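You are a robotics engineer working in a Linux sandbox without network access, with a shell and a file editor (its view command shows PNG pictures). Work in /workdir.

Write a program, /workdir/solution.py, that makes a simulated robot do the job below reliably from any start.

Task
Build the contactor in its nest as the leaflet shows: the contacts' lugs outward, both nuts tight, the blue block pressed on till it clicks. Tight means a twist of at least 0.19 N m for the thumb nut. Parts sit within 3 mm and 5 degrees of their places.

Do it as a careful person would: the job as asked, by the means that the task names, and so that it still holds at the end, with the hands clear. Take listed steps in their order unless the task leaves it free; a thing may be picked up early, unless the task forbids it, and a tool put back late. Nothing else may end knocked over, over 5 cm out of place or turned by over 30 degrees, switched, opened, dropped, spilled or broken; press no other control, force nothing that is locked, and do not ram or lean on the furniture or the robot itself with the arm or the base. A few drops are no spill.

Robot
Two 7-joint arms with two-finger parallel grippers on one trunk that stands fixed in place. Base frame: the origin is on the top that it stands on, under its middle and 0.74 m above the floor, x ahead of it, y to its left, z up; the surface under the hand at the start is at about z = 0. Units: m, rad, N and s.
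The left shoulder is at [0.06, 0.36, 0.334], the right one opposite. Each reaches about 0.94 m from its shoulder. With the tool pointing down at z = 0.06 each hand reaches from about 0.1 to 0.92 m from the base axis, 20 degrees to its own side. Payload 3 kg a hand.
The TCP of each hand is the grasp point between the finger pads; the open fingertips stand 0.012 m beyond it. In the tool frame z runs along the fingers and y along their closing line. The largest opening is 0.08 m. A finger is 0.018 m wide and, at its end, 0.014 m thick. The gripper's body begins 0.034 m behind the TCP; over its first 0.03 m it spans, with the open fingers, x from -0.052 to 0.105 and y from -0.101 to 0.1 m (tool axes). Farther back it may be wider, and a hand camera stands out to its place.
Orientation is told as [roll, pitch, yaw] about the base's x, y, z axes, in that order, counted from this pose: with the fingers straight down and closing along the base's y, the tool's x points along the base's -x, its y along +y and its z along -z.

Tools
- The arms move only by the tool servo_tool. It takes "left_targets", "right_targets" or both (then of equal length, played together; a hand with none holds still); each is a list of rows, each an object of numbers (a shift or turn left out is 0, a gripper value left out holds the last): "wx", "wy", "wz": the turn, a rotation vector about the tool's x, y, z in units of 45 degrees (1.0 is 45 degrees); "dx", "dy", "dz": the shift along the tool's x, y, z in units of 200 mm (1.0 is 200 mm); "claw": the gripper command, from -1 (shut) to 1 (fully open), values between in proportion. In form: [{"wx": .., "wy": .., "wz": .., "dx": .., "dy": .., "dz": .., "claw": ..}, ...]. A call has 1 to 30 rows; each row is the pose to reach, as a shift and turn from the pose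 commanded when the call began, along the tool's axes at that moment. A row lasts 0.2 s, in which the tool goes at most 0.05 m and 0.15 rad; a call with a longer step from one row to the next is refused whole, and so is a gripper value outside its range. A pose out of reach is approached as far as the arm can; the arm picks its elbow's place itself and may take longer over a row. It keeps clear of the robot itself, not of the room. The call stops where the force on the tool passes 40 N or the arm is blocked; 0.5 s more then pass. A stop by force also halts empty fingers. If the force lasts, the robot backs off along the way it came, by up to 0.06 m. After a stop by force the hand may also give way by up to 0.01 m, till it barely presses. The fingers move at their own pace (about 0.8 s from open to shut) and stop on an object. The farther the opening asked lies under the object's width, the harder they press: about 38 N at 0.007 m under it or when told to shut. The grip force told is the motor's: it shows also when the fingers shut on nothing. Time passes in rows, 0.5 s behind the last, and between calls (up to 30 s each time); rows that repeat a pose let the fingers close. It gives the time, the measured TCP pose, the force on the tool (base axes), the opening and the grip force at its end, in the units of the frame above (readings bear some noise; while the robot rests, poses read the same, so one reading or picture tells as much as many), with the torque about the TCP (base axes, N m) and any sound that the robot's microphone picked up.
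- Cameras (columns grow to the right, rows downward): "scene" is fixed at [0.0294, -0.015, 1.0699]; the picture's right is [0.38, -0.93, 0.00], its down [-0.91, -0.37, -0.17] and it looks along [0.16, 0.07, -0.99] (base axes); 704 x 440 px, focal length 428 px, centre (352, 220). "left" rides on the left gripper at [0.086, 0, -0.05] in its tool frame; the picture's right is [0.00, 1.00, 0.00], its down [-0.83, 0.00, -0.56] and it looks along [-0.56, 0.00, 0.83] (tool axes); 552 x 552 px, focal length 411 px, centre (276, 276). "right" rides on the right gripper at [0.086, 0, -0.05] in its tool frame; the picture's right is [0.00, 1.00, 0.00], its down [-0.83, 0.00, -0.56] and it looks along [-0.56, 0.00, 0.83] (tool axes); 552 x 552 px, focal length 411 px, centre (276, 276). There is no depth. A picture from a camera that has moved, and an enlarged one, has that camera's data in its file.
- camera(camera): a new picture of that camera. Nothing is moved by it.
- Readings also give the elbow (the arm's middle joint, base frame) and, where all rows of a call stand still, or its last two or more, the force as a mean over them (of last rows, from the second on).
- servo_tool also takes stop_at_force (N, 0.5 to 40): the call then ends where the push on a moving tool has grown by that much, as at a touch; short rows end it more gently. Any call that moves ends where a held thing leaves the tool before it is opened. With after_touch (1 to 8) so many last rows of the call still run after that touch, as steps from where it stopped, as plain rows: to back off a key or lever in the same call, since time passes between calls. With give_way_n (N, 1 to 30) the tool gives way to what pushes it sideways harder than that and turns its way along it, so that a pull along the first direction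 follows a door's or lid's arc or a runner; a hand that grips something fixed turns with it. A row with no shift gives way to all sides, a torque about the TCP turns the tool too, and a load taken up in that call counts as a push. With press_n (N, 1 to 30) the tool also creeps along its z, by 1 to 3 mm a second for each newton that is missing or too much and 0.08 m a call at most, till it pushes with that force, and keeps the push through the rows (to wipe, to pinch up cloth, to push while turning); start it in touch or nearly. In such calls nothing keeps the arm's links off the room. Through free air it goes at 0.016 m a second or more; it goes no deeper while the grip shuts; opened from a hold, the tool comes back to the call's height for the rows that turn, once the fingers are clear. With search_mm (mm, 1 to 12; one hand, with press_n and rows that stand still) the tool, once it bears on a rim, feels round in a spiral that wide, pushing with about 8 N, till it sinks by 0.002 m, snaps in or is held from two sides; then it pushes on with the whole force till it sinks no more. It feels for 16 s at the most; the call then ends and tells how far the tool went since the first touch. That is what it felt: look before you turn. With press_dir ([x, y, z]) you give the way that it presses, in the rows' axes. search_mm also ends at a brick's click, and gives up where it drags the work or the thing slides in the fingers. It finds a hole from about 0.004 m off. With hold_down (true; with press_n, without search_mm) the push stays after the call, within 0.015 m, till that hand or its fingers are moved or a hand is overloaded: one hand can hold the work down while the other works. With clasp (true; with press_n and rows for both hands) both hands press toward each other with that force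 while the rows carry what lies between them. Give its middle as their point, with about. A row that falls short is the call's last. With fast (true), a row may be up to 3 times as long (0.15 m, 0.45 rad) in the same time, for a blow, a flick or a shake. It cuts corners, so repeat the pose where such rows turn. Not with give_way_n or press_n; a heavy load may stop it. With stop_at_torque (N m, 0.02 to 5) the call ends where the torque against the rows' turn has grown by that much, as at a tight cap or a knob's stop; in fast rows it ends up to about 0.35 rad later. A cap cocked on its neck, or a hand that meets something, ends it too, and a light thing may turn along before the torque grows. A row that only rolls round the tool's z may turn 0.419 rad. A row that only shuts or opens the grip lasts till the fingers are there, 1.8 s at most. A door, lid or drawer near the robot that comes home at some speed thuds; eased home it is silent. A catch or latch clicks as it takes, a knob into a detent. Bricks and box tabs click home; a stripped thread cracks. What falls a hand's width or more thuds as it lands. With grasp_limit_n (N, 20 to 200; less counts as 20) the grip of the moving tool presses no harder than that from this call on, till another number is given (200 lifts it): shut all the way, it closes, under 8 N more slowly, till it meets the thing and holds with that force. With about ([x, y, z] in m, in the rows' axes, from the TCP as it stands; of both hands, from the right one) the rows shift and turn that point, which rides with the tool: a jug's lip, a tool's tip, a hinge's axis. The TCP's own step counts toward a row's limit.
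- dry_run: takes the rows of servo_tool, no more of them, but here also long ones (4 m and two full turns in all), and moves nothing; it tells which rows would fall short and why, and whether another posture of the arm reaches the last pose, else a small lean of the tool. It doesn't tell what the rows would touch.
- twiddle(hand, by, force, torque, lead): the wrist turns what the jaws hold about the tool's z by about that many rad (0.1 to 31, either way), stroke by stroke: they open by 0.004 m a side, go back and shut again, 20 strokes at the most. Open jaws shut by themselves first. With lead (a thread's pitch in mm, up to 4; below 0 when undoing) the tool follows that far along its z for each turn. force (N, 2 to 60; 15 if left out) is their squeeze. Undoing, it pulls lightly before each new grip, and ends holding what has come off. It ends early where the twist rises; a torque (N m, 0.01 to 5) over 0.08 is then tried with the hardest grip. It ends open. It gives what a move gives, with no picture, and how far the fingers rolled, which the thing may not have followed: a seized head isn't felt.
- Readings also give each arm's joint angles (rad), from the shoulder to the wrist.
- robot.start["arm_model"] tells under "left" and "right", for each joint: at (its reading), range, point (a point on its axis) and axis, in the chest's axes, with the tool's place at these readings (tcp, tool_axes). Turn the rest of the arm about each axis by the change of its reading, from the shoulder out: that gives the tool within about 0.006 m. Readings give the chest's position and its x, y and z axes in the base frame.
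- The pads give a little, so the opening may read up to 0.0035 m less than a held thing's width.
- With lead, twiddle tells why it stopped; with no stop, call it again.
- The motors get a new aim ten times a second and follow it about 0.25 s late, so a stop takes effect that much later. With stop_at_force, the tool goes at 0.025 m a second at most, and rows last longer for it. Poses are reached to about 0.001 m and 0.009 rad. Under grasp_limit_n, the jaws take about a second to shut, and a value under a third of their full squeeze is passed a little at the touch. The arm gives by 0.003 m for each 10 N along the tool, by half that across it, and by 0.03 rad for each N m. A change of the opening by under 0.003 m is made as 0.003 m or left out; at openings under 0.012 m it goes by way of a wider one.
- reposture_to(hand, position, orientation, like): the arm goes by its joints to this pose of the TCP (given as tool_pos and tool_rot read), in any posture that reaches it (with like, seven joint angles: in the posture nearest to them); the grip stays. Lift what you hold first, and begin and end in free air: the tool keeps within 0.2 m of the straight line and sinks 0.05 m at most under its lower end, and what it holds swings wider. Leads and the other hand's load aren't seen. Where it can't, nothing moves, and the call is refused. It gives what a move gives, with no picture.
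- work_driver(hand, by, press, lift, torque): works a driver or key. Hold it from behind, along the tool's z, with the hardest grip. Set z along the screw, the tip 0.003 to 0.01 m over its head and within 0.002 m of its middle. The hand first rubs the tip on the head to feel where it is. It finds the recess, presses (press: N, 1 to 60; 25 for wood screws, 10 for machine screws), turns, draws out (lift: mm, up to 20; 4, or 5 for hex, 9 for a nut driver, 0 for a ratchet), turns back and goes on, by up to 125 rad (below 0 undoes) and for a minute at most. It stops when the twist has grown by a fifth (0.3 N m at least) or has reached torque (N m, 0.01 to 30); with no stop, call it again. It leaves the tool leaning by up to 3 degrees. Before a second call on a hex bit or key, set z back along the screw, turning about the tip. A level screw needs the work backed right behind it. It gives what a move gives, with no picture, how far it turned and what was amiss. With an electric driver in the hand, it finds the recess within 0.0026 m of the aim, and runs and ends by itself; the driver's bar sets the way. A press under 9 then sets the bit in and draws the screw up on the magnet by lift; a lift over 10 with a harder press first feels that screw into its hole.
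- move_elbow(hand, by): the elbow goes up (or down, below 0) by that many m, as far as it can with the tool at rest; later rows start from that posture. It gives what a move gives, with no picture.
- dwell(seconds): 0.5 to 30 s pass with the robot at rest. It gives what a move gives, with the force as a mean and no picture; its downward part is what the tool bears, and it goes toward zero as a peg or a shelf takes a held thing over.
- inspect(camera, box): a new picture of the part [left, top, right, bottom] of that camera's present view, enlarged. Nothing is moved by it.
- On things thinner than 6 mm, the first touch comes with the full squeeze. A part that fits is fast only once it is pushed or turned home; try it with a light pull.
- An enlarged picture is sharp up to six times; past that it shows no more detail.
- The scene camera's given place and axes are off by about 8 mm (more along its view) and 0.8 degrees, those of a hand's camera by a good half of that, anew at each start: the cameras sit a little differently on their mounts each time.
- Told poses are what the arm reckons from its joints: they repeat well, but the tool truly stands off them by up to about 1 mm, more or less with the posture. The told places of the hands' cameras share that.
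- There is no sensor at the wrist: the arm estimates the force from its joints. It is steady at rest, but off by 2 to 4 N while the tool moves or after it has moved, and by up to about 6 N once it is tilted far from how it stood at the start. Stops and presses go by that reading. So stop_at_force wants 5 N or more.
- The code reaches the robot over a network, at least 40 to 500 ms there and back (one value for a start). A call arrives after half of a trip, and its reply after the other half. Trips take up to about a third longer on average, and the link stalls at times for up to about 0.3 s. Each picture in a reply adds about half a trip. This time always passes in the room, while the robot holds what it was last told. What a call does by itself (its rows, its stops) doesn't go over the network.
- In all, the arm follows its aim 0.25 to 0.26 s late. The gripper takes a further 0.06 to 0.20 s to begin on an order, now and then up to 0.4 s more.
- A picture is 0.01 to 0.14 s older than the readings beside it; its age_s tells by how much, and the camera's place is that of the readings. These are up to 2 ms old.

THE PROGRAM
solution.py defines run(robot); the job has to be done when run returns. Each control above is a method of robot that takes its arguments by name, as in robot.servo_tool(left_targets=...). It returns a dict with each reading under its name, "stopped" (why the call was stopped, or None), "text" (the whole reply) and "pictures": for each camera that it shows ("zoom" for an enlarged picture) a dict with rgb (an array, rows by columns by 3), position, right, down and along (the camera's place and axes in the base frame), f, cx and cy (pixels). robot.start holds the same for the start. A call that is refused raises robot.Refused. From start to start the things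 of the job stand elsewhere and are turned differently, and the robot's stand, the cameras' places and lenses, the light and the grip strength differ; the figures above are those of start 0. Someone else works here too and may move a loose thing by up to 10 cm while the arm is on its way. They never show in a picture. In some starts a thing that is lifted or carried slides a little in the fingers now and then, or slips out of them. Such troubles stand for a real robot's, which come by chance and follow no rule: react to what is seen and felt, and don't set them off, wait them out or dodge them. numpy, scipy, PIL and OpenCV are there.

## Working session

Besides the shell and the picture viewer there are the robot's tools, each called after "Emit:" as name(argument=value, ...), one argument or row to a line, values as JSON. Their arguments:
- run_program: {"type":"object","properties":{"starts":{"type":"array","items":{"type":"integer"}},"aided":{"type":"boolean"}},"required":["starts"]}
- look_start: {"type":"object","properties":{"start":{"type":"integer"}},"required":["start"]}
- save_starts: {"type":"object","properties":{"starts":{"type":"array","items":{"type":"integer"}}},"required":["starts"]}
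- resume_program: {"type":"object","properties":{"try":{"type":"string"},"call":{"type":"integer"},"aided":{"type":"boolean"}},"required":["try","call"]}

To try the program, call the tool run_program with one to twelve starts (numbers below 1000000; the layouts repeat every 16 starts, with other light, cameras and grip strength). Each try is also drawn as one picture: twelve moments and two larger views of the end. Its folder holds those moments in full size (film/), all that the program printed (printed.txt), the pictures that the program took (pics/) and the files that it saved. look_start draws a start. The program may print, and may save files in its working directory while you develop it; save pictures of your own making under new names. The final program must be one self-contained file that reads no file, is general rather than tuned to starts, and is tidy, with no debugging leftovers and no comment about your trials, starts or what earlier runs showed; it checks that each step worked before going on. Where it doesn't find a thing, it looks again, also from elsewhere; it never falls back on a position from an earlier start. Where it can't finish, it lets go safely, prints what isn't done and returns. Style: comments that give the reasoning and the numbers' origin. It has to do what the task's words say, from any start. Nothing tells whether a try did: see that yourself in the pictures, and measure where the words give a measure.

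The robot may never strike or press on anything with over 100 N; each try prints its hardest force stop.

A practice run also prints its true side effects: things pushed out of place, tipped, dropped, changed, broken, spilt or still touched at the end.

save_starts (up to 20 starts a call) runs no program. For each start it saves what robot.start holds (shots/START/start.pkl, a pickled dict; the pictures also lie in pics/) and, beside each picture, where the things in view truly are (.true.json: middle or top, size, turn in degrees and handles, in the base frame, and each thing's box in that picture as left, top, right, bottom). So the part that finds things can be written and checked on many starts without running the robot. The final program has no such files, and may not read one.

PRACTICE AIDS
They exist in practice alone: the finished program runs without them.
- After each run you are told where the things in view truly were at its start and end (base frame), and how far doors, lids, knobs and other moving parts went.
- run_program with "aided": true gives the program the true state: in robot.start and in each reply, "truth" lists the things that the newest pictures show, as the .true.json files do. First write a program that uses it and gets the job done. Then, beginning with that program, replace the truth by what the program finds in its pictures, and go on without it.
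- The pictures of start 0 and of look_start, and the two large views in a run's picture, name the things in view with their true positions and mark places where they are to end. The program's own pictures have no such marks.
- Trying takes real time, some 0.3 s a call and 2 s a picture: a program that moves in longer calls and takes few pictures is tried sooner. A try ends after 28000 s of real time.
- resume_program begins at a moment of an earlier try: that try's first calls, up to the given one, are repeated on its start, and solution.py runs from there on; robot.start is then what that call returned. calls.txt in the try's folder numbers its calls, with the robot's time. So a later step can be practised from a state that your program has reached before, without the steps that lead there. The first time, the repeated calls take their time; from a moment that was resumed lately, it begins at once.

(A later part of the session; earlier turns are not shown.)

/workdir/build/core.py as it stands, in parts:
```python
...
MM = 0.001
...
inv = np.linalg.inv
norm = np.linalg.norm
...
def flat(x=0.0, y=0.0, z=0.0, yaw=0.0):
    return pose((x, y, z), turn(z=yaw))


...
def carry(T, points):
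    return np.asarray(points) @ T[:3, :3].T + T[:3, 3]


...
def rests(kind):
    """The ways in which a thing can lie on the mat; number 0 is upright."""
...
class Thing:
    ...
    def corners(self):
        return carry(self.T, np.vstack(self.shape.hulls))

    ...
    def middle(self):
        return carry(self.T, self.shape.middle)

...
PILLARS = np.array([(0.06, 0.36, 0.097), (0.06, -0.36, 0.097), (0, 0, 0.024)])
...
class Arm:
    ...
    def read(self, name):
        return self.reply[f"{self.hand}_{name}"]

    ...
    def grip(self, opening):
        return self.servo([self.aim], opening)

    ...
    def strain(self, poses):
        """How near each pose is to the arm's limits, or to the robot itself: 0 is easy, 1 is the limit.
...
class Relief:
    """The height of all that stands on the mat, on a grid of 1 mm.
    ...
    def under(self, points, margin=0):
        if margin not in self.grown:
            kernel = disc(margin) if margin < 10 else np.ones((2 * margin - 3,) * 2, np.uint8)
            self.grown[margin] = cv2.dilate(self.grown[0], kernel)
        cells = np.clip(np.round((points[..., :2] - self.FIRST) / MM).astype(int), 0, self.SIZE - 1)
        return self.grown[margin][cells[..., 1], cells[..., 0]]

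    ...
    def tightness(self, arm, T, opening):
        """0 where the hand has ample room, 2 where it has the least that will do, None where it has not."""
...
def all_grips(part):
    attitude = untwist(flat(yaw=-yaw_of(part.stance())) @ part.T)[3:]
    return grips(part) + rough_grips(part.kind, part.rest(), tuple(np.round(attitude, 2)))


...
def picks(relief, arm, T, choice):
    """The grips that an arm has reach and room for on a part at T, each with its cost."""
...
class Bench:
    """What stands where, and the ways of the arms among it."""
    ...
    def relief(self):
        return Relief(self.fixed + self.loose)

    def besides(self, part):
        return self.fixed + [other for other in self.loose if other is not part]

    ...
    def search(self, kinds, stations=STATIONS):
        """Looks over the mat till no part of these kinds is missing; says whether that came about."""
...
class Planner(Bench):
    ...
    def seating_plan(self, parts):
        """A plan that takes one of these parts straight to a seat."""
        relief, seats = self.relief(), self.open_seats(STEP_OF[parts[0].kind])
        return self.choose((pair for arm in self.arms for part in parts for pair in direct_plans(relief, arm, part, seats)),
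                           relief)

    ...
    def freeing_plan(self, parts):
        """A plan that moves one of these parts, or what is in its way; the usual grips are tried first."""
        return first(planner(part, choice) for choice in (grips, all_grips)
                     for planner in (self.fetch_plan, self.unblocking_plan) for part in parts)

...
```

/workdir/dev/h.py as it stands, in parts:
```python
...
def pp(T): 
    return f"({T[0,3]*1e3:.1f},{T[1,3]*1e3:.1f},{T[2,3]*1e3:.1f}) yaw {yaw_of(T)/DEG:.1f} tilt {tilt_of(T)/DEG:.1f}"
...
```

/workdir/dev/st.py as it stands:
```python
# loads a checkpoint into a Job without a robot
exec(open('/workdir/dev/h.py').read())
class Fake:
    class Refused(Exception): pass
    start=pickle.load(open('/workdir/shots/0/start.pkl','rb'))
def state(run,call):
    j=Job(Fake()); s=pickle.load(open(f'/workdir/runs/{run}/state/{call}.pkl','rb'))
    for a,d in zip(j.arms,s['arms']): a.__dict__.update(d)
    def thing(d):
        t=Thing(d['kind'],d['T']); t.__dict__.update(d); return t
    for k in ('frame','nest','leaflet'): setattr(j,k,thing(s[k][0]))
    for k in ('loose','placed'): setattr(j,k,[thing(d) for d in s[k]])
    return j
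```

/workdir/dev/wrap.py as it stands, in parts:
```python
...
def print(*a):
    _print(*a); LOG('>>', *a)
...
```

View /workdir/view/a.png

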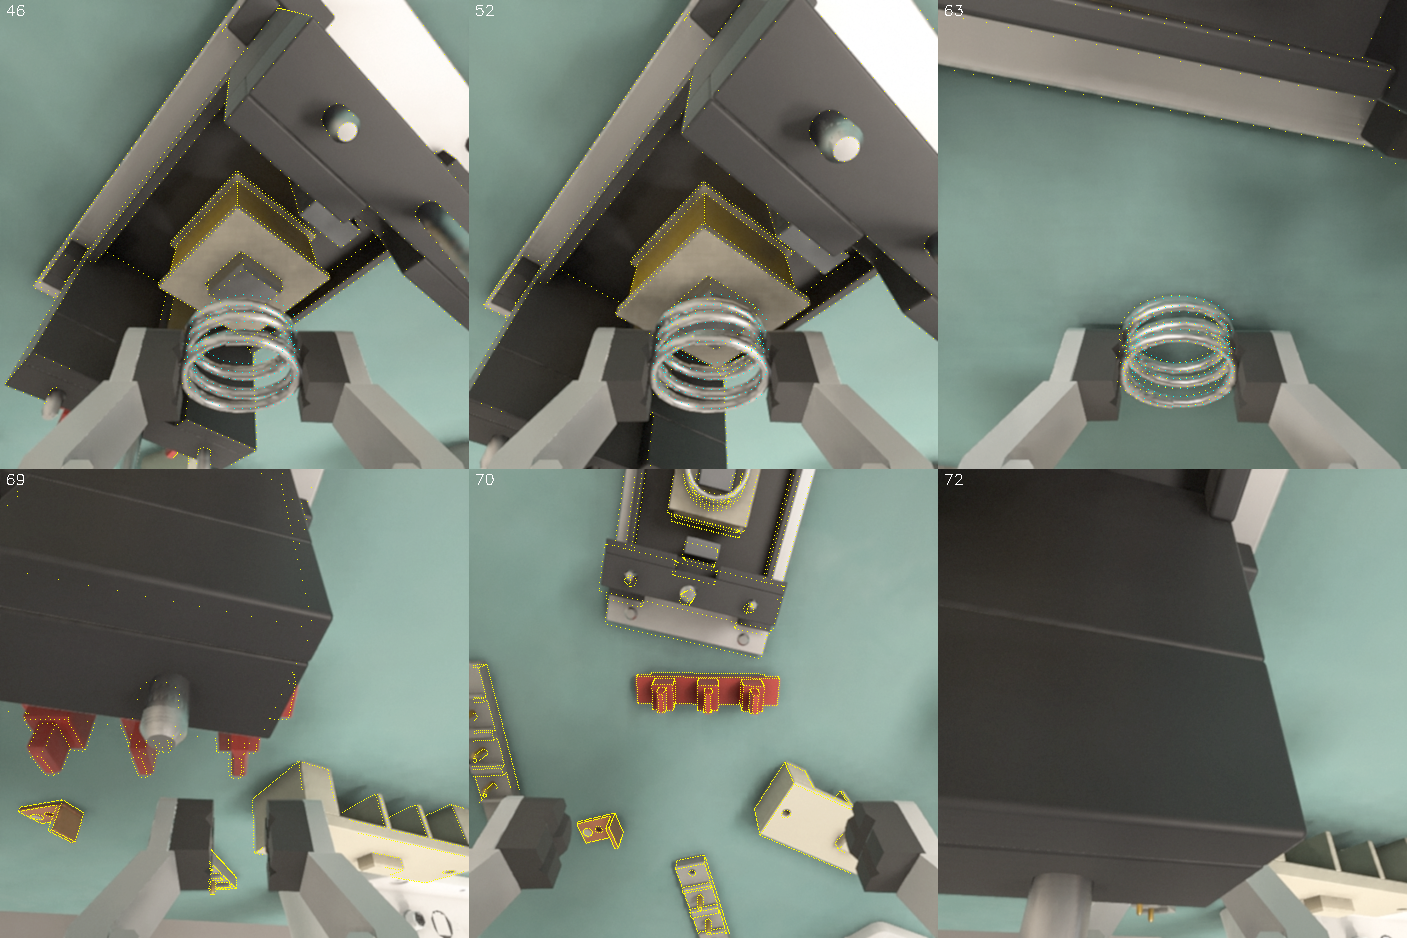

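```bash
cd /workdir && grep -A14 "no contact can" runs/033_start0/dev.log | head -30 | cut -c1-150; cat > /tmp/t.py <<'EOF'
exec(open('/workdir/dev/st.py').read())
run='033_start0'
for call in sorted(int(f[:-4]) for f in os.listdir(f'/workdir/runs/{run}/state'))[::-1]:
    j=state(run,call); ps=[p for p in j.loose if p.kind=='contact']
    if ps: break
part=ps[0]; print(call,pp(part.T),pp(j.leaflet.T),pp(j.frame.T))
alone=Relief([*j.fixed,part]); rel=j.relief(); G=all_grips(part)
nol=Relief([*j.assembly,part]); onl=Relief([j.leaflet,part])
for arm in j.arms:
    print(arm.hand,len(G),[len(list(picks(r,arm,part.T,G))) for r in (rel,alone,nol,onl)])
    for c,g in sorted(picks(onl,arm,part.T,G),key=rating_of)[:400:40]:
        h=part.T@g.T; e=Rotation.from_matrix(h[:3,:3]).as_euler('ZYX',degrees=True)
        print('   %.1f'%c,e.round(),'strain %.2f'%arm.strain([h])[0],alone.tightness(arm,h,g.opening),rel.tightness(arm,h,g.opening))
print([(p.kind,pp(p.T)) for p in j.loose if norm(p.T[:2,3]-part.T[:2,3])<0.25])
EOF
python3 /tmp/t.py; grep -h -A3 "PICK spring" runs/03[02]*/dev.log | grep took | cut -c1-70
```

```text
 524 >> Setback: no contact can be taken from where it lies
 524 checkpoint cpu 330
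 535    new contact (477,152,0) 91d rest 0 pic 154
 535 >> Setback: no contact can be taken from where it lies
 535 checkpoint cpu 334
 536    new contact (477,152,0) 91d rest 0 pic 155
 536 >> Setback: no contact can be taken from where it lies
 536 checkpoint cpu 336
 537    new contact (477,152,0) 91d rest 0 pic 156
 537 >> Setback: no contact can be taken from where it lies
 537 checkpoint cpu 339
 538    new contact (477,153,0) 91d rest 0 pic 157
 538 >> Setback: no contact can be taken from where it lies
 538 checkpoint cpu 341
 539    new contact (477,152,0) 91d rest 0 pic 158
 539 >> Setback: no contact can be taken from where it lies
 539 checkpoint cpu 344
 540    new contact (477,152,0) 91d rest 0 pic 159
 540 >> Setback: no contact can be taken from where it lies
 540 checkpoint cpu 346
 541    new contact (477,152,0) 91d rest 0 pic 160
 541 >> Setback: no contact can be taken from where it lies
 541 >> NOT FINISHED no further contact could be built in
 544 END real 1179 cpu 349
501 (477.5,150.8,-0.0) yaw 91.5 tilt 0.0 (595.5,106.3,0.0) yaw 89.0 tilt 0.0 (300.4,152.0,-0.2) yaw 89.9 tilt 0.0
left 1256 [0, 0, 998, 19]
   2.1 [-178.   27.   -0.] strain 0.56 None None
right 1256 [0, 0, 669, 20]
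   2.3 [-178.   27.   -0.] strain 0.69 None None
[('chute', '(412.8,276.5,0.3) yaw 110.4 tilt 0.0'), ('contact', '(477.5,150.8,-0.0) yaw 91.5 tilt 0.0')]
 157    took 0.3 0.2 -0.0 0.1 -0.1 -0.0 z 0.0 sup 0.62 open 30.8 pic 5
 126    took -0.3 -0.3 0.7 0.2 -0.0 -0.0 z 0.3 sup 0.59 open 30.4 pic 
 176    took -0.0 0.5 -0.0 0.2 -0.0 -0.0 z 0.3 sup 0.68 open 30.8 pic 
 206    took 0.7 0.2 -0.7 -0.2 0.2 -0.0 z -0.0 sup 0.48 open 31.2 pic 
 226    took -0.9 -1.2 0.8 0.2 0.1 0.0 z 0.1 sup 0.67 open 30.4 pic 59
 162    took -0.5 -2.4 0.5 -0.2 0.0 -0.0 z 0.1 sup 0.68 open 30.4 pic 
 187    took -0.4 -0.4 -0.1 0.0 0.1 0.0 z 0.2 sup 0.63 open 30.3 pic 5
 246    took 0.4 -0.0 0.2 0.1 0.2 0.0 z 0.4 sup 0.64 open 31.3 pic 62
 116    took 0.7 -0.1 1.4 0.2 -0.1 -0.0 z 0.2 sup 0.66 open 32.0 pic 4
 164    took -1.3 -0.6 -0.1 0.1 -0.1 -0.0 z 0.3 sup 0.71 open 30.2 pic
 183    took -1.1 -0.9 -0.3 0.1 0.2 0.0 z 0.0 sup 0.66 open 30.3 pic 5
 158    took -0.2 -0.1 0.1 -0.0 0.1 -0.0 z -0.0 sup 0.54 open 30.4 pic
 137    took 1.1 -0.5 0.9 0.1 0.1 0.0 z 0.3 sup 0.64 open 31.3 pic 46
 100    took -0.9 -0.5 -0.0 0.1 0.2 0.0 z 0.0 sup 0.60 open 30.2 pic 3
 139    took 0.7 -1.2 -0.1 -0.1 0.1 -0.0 z 0.4 sup 0.73 open 31.4 pic 
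 132    took -0.5 1.3 -0.4 0.1 0.1 0.0 z 0.2 sup 0.60 open 31.5 pic 45
 167    took -1.1 0.5 -0.7 -0.1 -0.0 0.0 z -0.0 sup 0.60 open 30.2 pic
 174    took 2.4 -0.2 0.2 0.1 -0.1 -0.0 z 0.5 sup 0.67 open 31.6 pic 5
 115    took 0.9 0.1 0.1 -0.0 0.3 -0.0 z 0.2 sup 0.72 open 30.2 pic 41
 216    took -1.0 -0.1 1.1 -0.2 0.1 -0.0 z 0.2 sup 0.68 open 31.2 pic 
 240    took -2.4 -0.3 -0.7 0.1 0.0 0.0 z -0.3 sup 0.67 open 30.4 pic 
```

```bash
cd /workdir && cat > dev/t_stress.py <<'EOF'
exec(open('/workdir/dev/st.py').read())
import re
Arm.can=lambda a,p: a.strain(p).max()<0.985
Bench.clear_for=lambda s,a:None
rng=np.random.default_rng(int(sys.argv[1])); picksl=[]
for f in glob.glob('/workdir/runs/03[02]*/dev.log'):
    last=None
    for l in open(f):
        if 'checkpoint' in l: last=int(l.split()[0])
        m=re.search(r'PICK (\w+) \w+ \((-?\d+),(-?\d+),',l)
        if m: picksl.append((f.split('/')[3],last,m[1],np.array([int(m[2]),int(m[3])])*MM))
n=bad=0; t0=time.time(); rough=0
while time.time()-t0<float(sys.argv[2]):
    run,call,kind,xy=picksl[rng.integers(len(picksl))]
    j=state(run,call); ps=[p for p in j.loose if p.kind==kind]
    if not ps: continue
    part=min(ps,key=lambda p:norm(p.T[:2,3]-xy)); rest=0 if rng.random()<0.4 else rng.integers(1,len(rests(kind)))
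    part.T=flat(*(part.T[:2,3]+rng.normal(0,0.035,2)),0,rng.uniform(0,7))@rests(kind)[rest].T
    if Relief(j.besides(part)).under(carry(part.T,part.shape.points),1).max()>0 or (norm(part.corners()[:,None,:2]-PILLARS[:,:2],axis=2)-PILLARS[:,2]+0.015).min()<0: continue
    for a in j.arms: a.aim=a.home; a.parked=False
    t=time.time(); p=j.seating_plan([part]) or j.freeing_plan([part]); n+=1; rough+=bool(p and p.grip.cost>=6)
    if not p: bad+=1; print(run,call,kind,rest,pp(part.T),'foot %.0f'%((norm(part.middle()[:2]-PILLARS[:,:2],axis=1)).min()*1e3),'leaf %.0f'%(abs((inv(j.leaflet.T)@part.T)[1,3])*1e3-90),'frame %.0f'%(norm(part.T[:2,3]-j.frame.T[:2,3])*1e3),len(j.placed),'%.0fs'%(time.time()-t),flush=True)
print(n,'cases',bad,'no plan',rough,'rough')
EOF
export OMP_NUM_THREADS=1 OPENBLAS_NUM_THREADS=1; (python3 dev/t_stress.py 1 420 > /tmp/s1 2>&1 & python3 dev/t_stress.py 2 420 > /tmp/s2 2>&1; wait); cat /tmp/s1 /tmp/s2
```

```text
030_start30 605 nut 2 (144.1,-310.7,14.0) yaw -1.2 tilt 180.0 foot 98 leaf 373 frame 438 16 1s
032_start16 560 chute 1 (424.5,208.9,24.9) yaw 74.6 tilt 90.0 foot 414 leaf 84 frame 136 14 1s
337 cases 2 no plan 103 rough
032_start20 424 contact 3 (143.9,-328.3,10.4) yaw 44.6 tilt 90.0 foot 99 leaf 369 frame 454 10 1s
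368 cases 1 no plan 96 rough
```

```bash
cd /workdir && ls && wc -l src/* && cat dev/build.sh && dev/build.sh && wc -l solution.py
```

```text
__pycache__
build
dev
pics
runs
shots
solution.py
src
start0
view
   101 src/10_geometry.py
   218 src/20_models.py
    51 src/25_shapes.py
   244 src/30_vision.py
   295 src/40_finding.py
   205 src/50_arm.py
   104 src/60_room.py
   223 src/70_plan.py
   272 src/80_bench.py
   543 src/90_job.py
  2256 total
#!/bin/bash
# usage: build.sh [extra dev file appended]
cd /workdir
cat src/*.py > build/core.py
cat build/core.py "$@" > solution.py
python3 -m py_compile solution.py && wc -l solution.py
2256 solution.py
2256 solution.py
```

```bash
cd /workdir && cat src/10_geometry* src/20_models* src/25_shapes*
```

```text
"""Builds the contactor in its nest, in the leaflet's order.

The hand cameras do all the looking.  Every thing has a small solid model, and
the model's edges are fitted to the pictures: to find a part on the mat, to see
how it lies in the fingers, to see where its seat is, and to check that it sits.
Parts that cannot be taken straight to their seat (too near an arm's foot, the
leaflet or the frame, or too far off) are first fetched to a free spot.

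Poses are 4 x 4 matrices in metres.  Models and grips are written in millimetres.
"""
import itertools
from collections import Counter, namedtuple
from contextlib import suppress
from functools import cached_property, lru_cache

import cv2
import numpy as np
from scipy.optimize import least_squares
from scipy.spatial.transform import Rotation

MM = 0.001
DEG = np.pi / 180
BOTH = (-1, 1)
inv = np.linalg.inv
norm = np.linalg.norm


class Trouble(Exception):
    """A step did not work; the text says what was seen or felt."""


class DeadEnd(Trouble):
    """A step did not work, and cannot be begun anew."""


# ---------------------------------------------------------------- geometry

def turn(x=0.0, y=0.0, z=0.0):
    return Rotation.from_rotvec([x, y, z]).as_matrix()


def pose(place=(0, 0, 0), axes=np.eye(3)):
    T = np.eye(4)
    T[:3, :3], T[:3, 3] = axes, place
    return T


def flat(x=0.0, y=0.0, z=0.0, yaw=0.0):
    return pose((x, y, z), turn(z=yaw))


def twist(step):
    """The pose made of a shift and a rotation vector, six numbers in all."""
    return pose(step[:3], turn(*step[3:]))


def untwist(T):
    return np.r_[T[:3, 3], Rotation.from_matrix(T[:3, :3]).as_rotvec()]


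def carry(T, points):
    return np.asarray(points) @ T[:3, :3].T + T[:3, 3]


def unit(v):
    return v / np.maximum(norm(v, axis=-1, keepdims=True), 1e-12)


def wrap(angle, period=2 * np.pi):
    return (angle + period / 2) % period - period / 2


def yaw_of(T):
    return np.arctan2(T[1, 0], T[0, 0])


def tilt_of(T):
    return np.arccos(np.clip(T[2, 2], -1, 1))


def raised(T, height):
    return flat(z=height) @ T


def lattice(*steps):
    """The poses made of all combinations of these shifts (mm) and turns (degrees), along and about x, y and z."""
    values = np.array(list(itertools.product(*(np.atleast_1d(step) for step in steps)))) * np.repeat([MM, DEG], 3)
    poses = np.tile(np.eye(4), (len(values), 1, 1))
    poses[:, :3, :3], poses[:, :3, 3] = Rotation.from_rotvec(values[:, 3:]).as_matrix(), values[:, :3]
    return poses


def span(count, stride):
    return np.arange(-int(count), count + 1) * stride


def spread(*values):
    """Standard deviations of a pose: three in mm, then three in degrees."""
    return np.array(values, float) * np.repeat([MM, DEG], 3)


# ------------------------------------------------------------ solid models
# A model is a list of pieces.  A piece may have a convex body ("corners" and
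# "planes"), sharp "edges", and "wires": centre lines with a radius, whose
# outline depends on where they are seen from.

def prism(low, high):
    low, high = np.array(low, float) * MM, np.array(high, float) * MM
    sides = unit(np.cross(np.roll(low, -1, 0) - low, high - low))
    planes = np.vstack([np.c_[sides, (sides * low).sum(1)],
                        [0, 0, -1, -low[0, 2]], [0, 0, 1, high[0, 2]]])
    edges = [np.stack([rim, np.roll(rim, -1, 0)], 1) for rim in (low, high)]
    return {"planes": planes, "corners": np.vstack([low, high]),
            "edges": np.concatenate(edges + [np.stack([low, high], 1)])}


def box(x, y, length, width, z0, z1, top=None):
    """An upright box about (x, y); top gives its upper size where it tapers."""
    def rim(a, b, z):
        return [(x + i * a / 2, y + j * b / 2, z) for i, j in ((1, -1), (1, 1), (-1, 1), (-1, -1))]
    return prism(rim(length, width, z0), rim(*(top or (length, width)), z1))


def circle(x, y, diameter, z, count):
    angles = np.arange(count) * 2 * np.pi / count
    return np.c_[x + diameter / 2 * np.cos(angles), y + diameter / 2 * np.sin(angles), np.full(count, z)]


def hoop(x, y, diameter, z, wire=0.0):
    """A level circle: the rim of a bore or, with a wire radius, a turn of a spring."""
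    count = max(12, int(1.5 * diameter))
    rim = circle(x, y, diameter / np.cos(np.pi / count), z, count) * MM
    return {"wires": [(a, b, wire * MM) for a, b in zip(rim, np.roll(rim, -1, 0))]}


def rod(x, y, diameter, z0, z1):
    body = prism(circle(x, y, diameter, z0, 8), circle(x, y, diameter, z1, 8))
    axis = np.array([(x, y, z0), (x, y, z1)]) * MM
    return {"planes": body["planes"], "corners": body["corners"], "wires": [(*axis, diameter / 2 * MM)]}


def pin(x, y, z0, z1):
    """Pins and studs are all 5 mm thick and taper to 3 mm at the tip."""
    return [rod(x, y, 5, z0, z1 - 2), hoop(x, y, 5, z0), hoop(x, y, 3, z1)]


def square_ring(outer, inner, z0, z1):
    middle, wall = (outer + inner) / 4, (outer - inner) / 2
    return ([box(s * middle, 0, wall, outer, z0, z1) for s in BOTH]
            + [box(0, s * middle, inner, wall, z0, z1) for s in BOTH])


class Shape:
    """A model, with points strewn along all of its edges."""

    def __init__(self, pieces, spacing=1.5):
        bodies = [p for p in pieces if "planes" in p]
        most = max(len(p["planes"]) for p in bodies)
        self.planes = np.array([np.resize(p["planes"], (most, 4)) for p in bodies])
        self.hulls = [p["corners"] for p in bodies]
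        self.low, self.high = np.vstack(self.hulls).min(0), np.vstack(self.hulls).max(0)
        self.middle = (self.low + self.high) / 2

        def strew(a, b, radius=0.0):
            count = max(1, int(norm(b - a) / (spacing * MM)))
            points = a + np.outer((np.arange(count) + 0.5) / count, b - a)
            return np.c_[points, np.tile(np.r_[unit(b - a), radius], (count, 1))]

        marks = [strew(a, b, s * radius) for p in pieces for a, b, radius in p.get("wires", ())
                 for s in (BOTH if radius else (1,))]
        for a, b in (edge for p in pieces for edge in p.get("edges", ())):
            # Where pieces join flush there is no edge: two or all four of the
            # quarters round the line are then filled.
            line = strew(a, b)
            u = unit(np.cross(b - a, (1, 0, 0) if abs(line[0, 5]) > 0.7 else (0, 0, 1)))
            v = np.cross(line[0, 3:6], u)
            filled = sum(self.holds(line[:, :3] + 0.25 * MM * (i * u + j * v)) for i in BOTH for j in BOTH)
            marks.append(line[(filled < 2) | (filled == 3)])
        marks = np.vstack(marks)
        self.points, self.tangents, self.radii = marks[:, :3], marks[:, 3:6], marks[:, 6:]

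    def holds(self, points):
        return ((self.planes[..., :3] @ points.T - self.planes[..., 3:]).max(1) < 0).any(0).astype(int)

    def near(self, point, margin):
        return bool(((point > self.low - margin) & (point < self.high + margin)).all())

    def outline(self, eye):
        return self.points + self.radii * unit(np.cross(self.tangents, self.points - eye))

    def hides(self, points, eye):
        """Which points have this body between them and the eye (shrunk a little, to spare its own edges)."""
        rays = unit(points - eye)
        near = norm(np.cross(rays, self.middle - eye), axis=1) < norm(self.high - self.low) / 2
        gap = self.planes[..., 3:] - 0.15 * MM - self.planes[..., :3] @ points[near].T
        rate = self.planes[..., :3] @ (eye - points[near]).T
        cut = gap / np.where(abs(rate) < 1e-12, 1e-12, rate)
        enter = np.where(rate <= -1e-12, cut, 0).max(1)
        leave = np.where(rate > -1e-12, cut, 1).min(1)
        hidden = np.zeros(len(points), bool)
        hidden[near] = (enter < leave).any(0)
        return hidden


# All sizes below were measured in hand-camera pictures taken from several sides.
# Each model has its origin under its middle, on the face that it stands on.

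def frame_model():
    """The magnet frame as it stands in the nest, 6 mm over the mat; x runs from wall to wall."""
    pieces = [box(0, 0, 132, 89.8, 6, 12), box(0, 0, 18, 18, 12, 44), box(0, 0, 18, 18, 44, 46, (16, 16))]
    for s in BOTH:
        pieces += [box(s * 55.05, 0, 21.9, 89.8, 12, 50), box(s * 58.35, 0, 15.3, 89.8, 50, 66),
                   box(0, s * 43.1, 88.2, 3.6, 12, 21.8), box(s * 37, 0, 7.8, 17.8, 12, 45.9)]
        pieces += pin(s * 58, 0, 66, 119.6)
        for t in BOTH:
            pieces += [box(s * 47.4, t * 27.8, 6.6, 34.2, 50, 66)] + pin(s * 58, t * 30, 66, 74)
    return pieces


def nest_model():
    pieces = [box(0, 0, 184, 110, 0, 6)]
    for s, t in itertools.product(BOTH, BOTH):
        pieces += [box(s * 70.5, t * 42.5, 8, 22, 6, 18), box(s * 59, t * 49.5, 15, 8, 6, 18)]
    return pieces


def coil_model():
    return square_ring(42, 19.4, 0, 2.5) + square_ring(37.8, 19.4, 2.5, 25.4) + square_ring(42, 19.4, 25.4, 27.9)


def spring_model():
    # The body is what a mask of the mat shows of it; the turns hide too little to matter.
    body = prism(circle(0, 0, 31.6, 0, 16), circle(0, 0, 31.6, 14, 16))
    return [{"planes": body["planes"] * (1, 1, 1, 0), "corners": body["corners"]},
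            *(hoop(0, 0, 29, z, 1.3) for z in (1.3, 7, 12.7))]


def carrier_model():
    pieces = [box(0, 0, 81.8, 19.6, 0, 7), box(0, 0, 100, 19.9, 7, 12.2)]
    for x in (-30, 0, 30):
        pieces += [box(x, 0, 13.8, 17.8, 12.2, 28.4), box(x, 0, 5, 13.9, 28.4, 37.5),
                   box(x, 0, 5, 13.9, 37.5, 39.9, (3.1, 12))]
    return pieces


def rail_model():
    pieces = [box(0, 0, 131.9, 25.9, 0, 9.9)]
    for s in BOTH:
        pieces += [hoop(s * 58, 0, 6.1, 9.9), box(s * 15, 0, 6.3, 25.6, 9.9, 13.9),
                   box(s * 43.1, 0, 2.5, 25.6, 9.9, 13.9)]
    return pieces + [piece for x in (-30, 0, 30) for piece in pin(x, 0, 9.9, 22)]


def contact_model():
    """The origin is in the bore; the lug stands at -y, the silver pad lies at +y."""
    return [box(0, -1, 20.8, 33.9, 0, 2.9), box(0, -16.5, 20.8, 2.9, 2.9, 18.9),
            hoop(0, 0, 6.4, 2.9), hoop(0, 10, 8, 3.2)]


def bridge_model():
    return ([box(s * 5.5, 0, 4.8, 45.8, 0, 2.9) for s in BOTH] + [box(0, s * 15.3, 6.2, 15.2, 0, 2.9) for s in BOTH]
            + [box(s * 7.03, 0, 1.74, 45.8, 2.9, 10.9) for s in BOTH])


def chute_model():
    pieces = [box(0, 0, 132, 49.9, 26.2, 31.9), box(0, 0, 22, 12, 31.9, 38.5)]
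    for s in BOTH:
        pieces += [box(s * 56.55, 0, 18.9, 49.9, 0, 26.2), box(s * 15, 0, 2.9, 49.8, 7, 26.2),
                   hoop(s * 58, 0, 6.4, 31.9)]
    return pieces


def nut_model():
    body = prism(circle(0, 0, 24.4, 4, 16), circle(0, 0, 24.4, 14, 16))
    return [{**rod(0, 0, 24.4, 4, 14), "planes": body["planes"], "corners": body["corners"]}, rod(0, 0, 12, 0, 4),
            hoop(0, 0, 24.4, 4), hoop(0, 0, 24.4, 14), hoop(0, 0, 5.6, 14)]


def block_model():
    """Four screws on top, and underneath the pocket that takes the chute's head."""
    pieces = [box(0, 0, 39.8, 32, 0, 26.2), {"wires": [(a, b, 0) for a, b in box(0, 0, 22.8, 12.8, 0, 7)["edges"][:4]]}]
    return pieces + [hoop(s * 11, t * 9, diameter, z) for s in BOTH for t in BOTH
                     for diameter, z in ((8.6, 26.2), (5.4, 28.2))]


def skin(pieces, spacing):
    """Points all over the faces of box-like pieces."""
    points = []
    for low, high in (piece["corners"].reshape(2, 4, 3) for piece in pieces):
        sizes = norm([high[1] - high[0], high[2] - high[1], high[0] - low[0]], axis=1)
        shares = np.array(list(itertools.product(*(np.linspace(0, 1, int(s / spacing / MM) + 2) for s in sizes))))
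        u, v, w = shares[(shares % 1 == 0).any(1)].T[..., None]
        below, above = (rim[0] + u * (rim[1] - rim[0]) + v * (rim[2] - rim[1]) for rim in (low, high))
        points.append(below + w * (above - below))
    return np.vstack(points)


def leaflet_model():
    """A tent board; x runs along its ridge."""
    return [box(0, 0, 416, 180, 0, 265, (416, 2))]


def finger_model(opening, extra=0.0):
    """Both fingers in the hand's frame: origin at the TCP, z up the hand, x toward the camera."""
    def rim(side, width, thickness, z):
        near, far = opening / 2, opening / 2 + thickness + extra
        ends = (near, far, far, near) if side > 0 else (-far, -near, -near, -far)
        return [(i * (width / 2 + extra), y, z) for i, y in zip((1, 1, -1, -1), ends)]
    return [prism(rim(s, *low), rim(s, *high)) for s in BOTH
            for low, high in (((18, 14.5, -12), (22, 26, 21)), ((22, 26, 21), (22, 26, 34)))]


def palm_model():
    """The gripper's body, its cable box, the camera with its bracket, and the flange."""
    return [box(0, 0, 40, 200, 34, 50, (54, 204)), box(0, 0, 54, 204, 50, 105), box(-41, 0, 22, 28, 44, 83),
            box(44, 0, 34, 20, 76, 100), box(70, 0, 18, 20, 68, 90), box(93, 0, 30, 28, 49, 84),
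            box(0, 0, 84, 84, 105, 135), box(0, 0, 110, 110, 135, 250)]


SHAPES = {"frame": Shape(frame_model(), 2.5), "nest": Shape(nest_model(), 3),
          "stand": Shape(frame_model() + nest_model(), 3), "leaflet": Shape(leaflet_model(), 5),
          "coil": Shape(coil_model()), "spring": Shape(spring_model()), "carrier": Shape(carrier_model()),
          "rail": Shape(rail_model()), "contact": Shape(contact_model(), 1), "bridge": Shape(bridge_model(), 1),
          "chute": Shape(chute_model()), "nut": Shape(nut_model(), 1), "block": Shape(block_model())}

# The turn after which a thing looks the same again, in degrees; round things have none.
PERIODS = {"stand": 180, "leaflet": 180, "coil": 90, "spring": 0, "carrier": 180, "rail": 180,
           "contact": 360, "bridge": 180, "chute": 180, "nut": 0, "block": 180}

# Typical colours, as log(red / green) and log(blue / green).
TINTS = {"stand": (0.02, -0.03), "coil": (0.1, -0.2), "spring": (-0.05, -0.03), "carrier": (1.0, -0.05),
         "rail": (0.02, -0.03), "contact": (0.5, -0.35), "bridge": (0.55, -0.35), "chute": (0.05, -0.12),
         "nut": (0.25, -0.85), "block": (-0.3, 0.35)}



# A part that has fallen lies turned about its x or its y axis.  For each such axis: the angles at
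# which it can rest (degrees), a point where it can be pinched along that axis, and its width there.
X, Y = np.eye(3)[:2]
FALLS = {
    "coil": [(X, (90,), (0, 0, 14), 40)],
    "spring": [(X, (90,), (0, 0, 7), 31.6)],
    "carrier": [(X, (90,), (0, 0, 25), 73.8)],
    "rail": [(X, (90,), (0, 0, 26), 65)],
    "contact": [(X, (90, 207), (0, -12, 5), 20.8), (Y, (90,), (0, -16.5, 14), 2.9), (-Y, (90,), (0, -16.5, 14), 2.9)],
    "bridge": [(Y, (90, 180), (0, 0, 5), 45.8), (X, (90,), (0, 0, 5), 15.8)],
    "chute": [(X, (90,), (0, 0, 44), 22)],
    "nut": [(X, (90, 180), (0, 0, 9), 24.4)],
    "block": [(X, (90, 180), (0, 0, 13), 39.8), (Y, (90,), (0, 0, 13), 32)],
}
# T is the part's pose over its spot on the mat; a turn back about the axis leads to the rest numbered back.
Rest = namedtuple("Rest", "T axis point width back")


def grounded(kind, axes):
    """The pose of a part that is turned like this, with its middle over the origin and its lowest corner on the mat."""
    shape = SHAPES[kind]
    return pose((*-axes[:2] @ shape.middle, -(np.vstack(shape.hulls) @ axes[2]).min()), axes)


@lru_cache(None)
def rests(kind):
    """The ways in which a thing can lie on the mat; number 0 is upright."""
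    found = [Rest(np.eye(4), None, None, None, 0)]
    for axis, angles, point, width in FALLS.get(kind, ()):
        for i, angle in enumerate(angles):
            T = grounded(kind, turn(*axis * angle * DEG))
            found.append(Rest(T, axis, carry(T, np.array(point) * MM) / MM, width, len(found) - 1 if i else 0))
    return found
```

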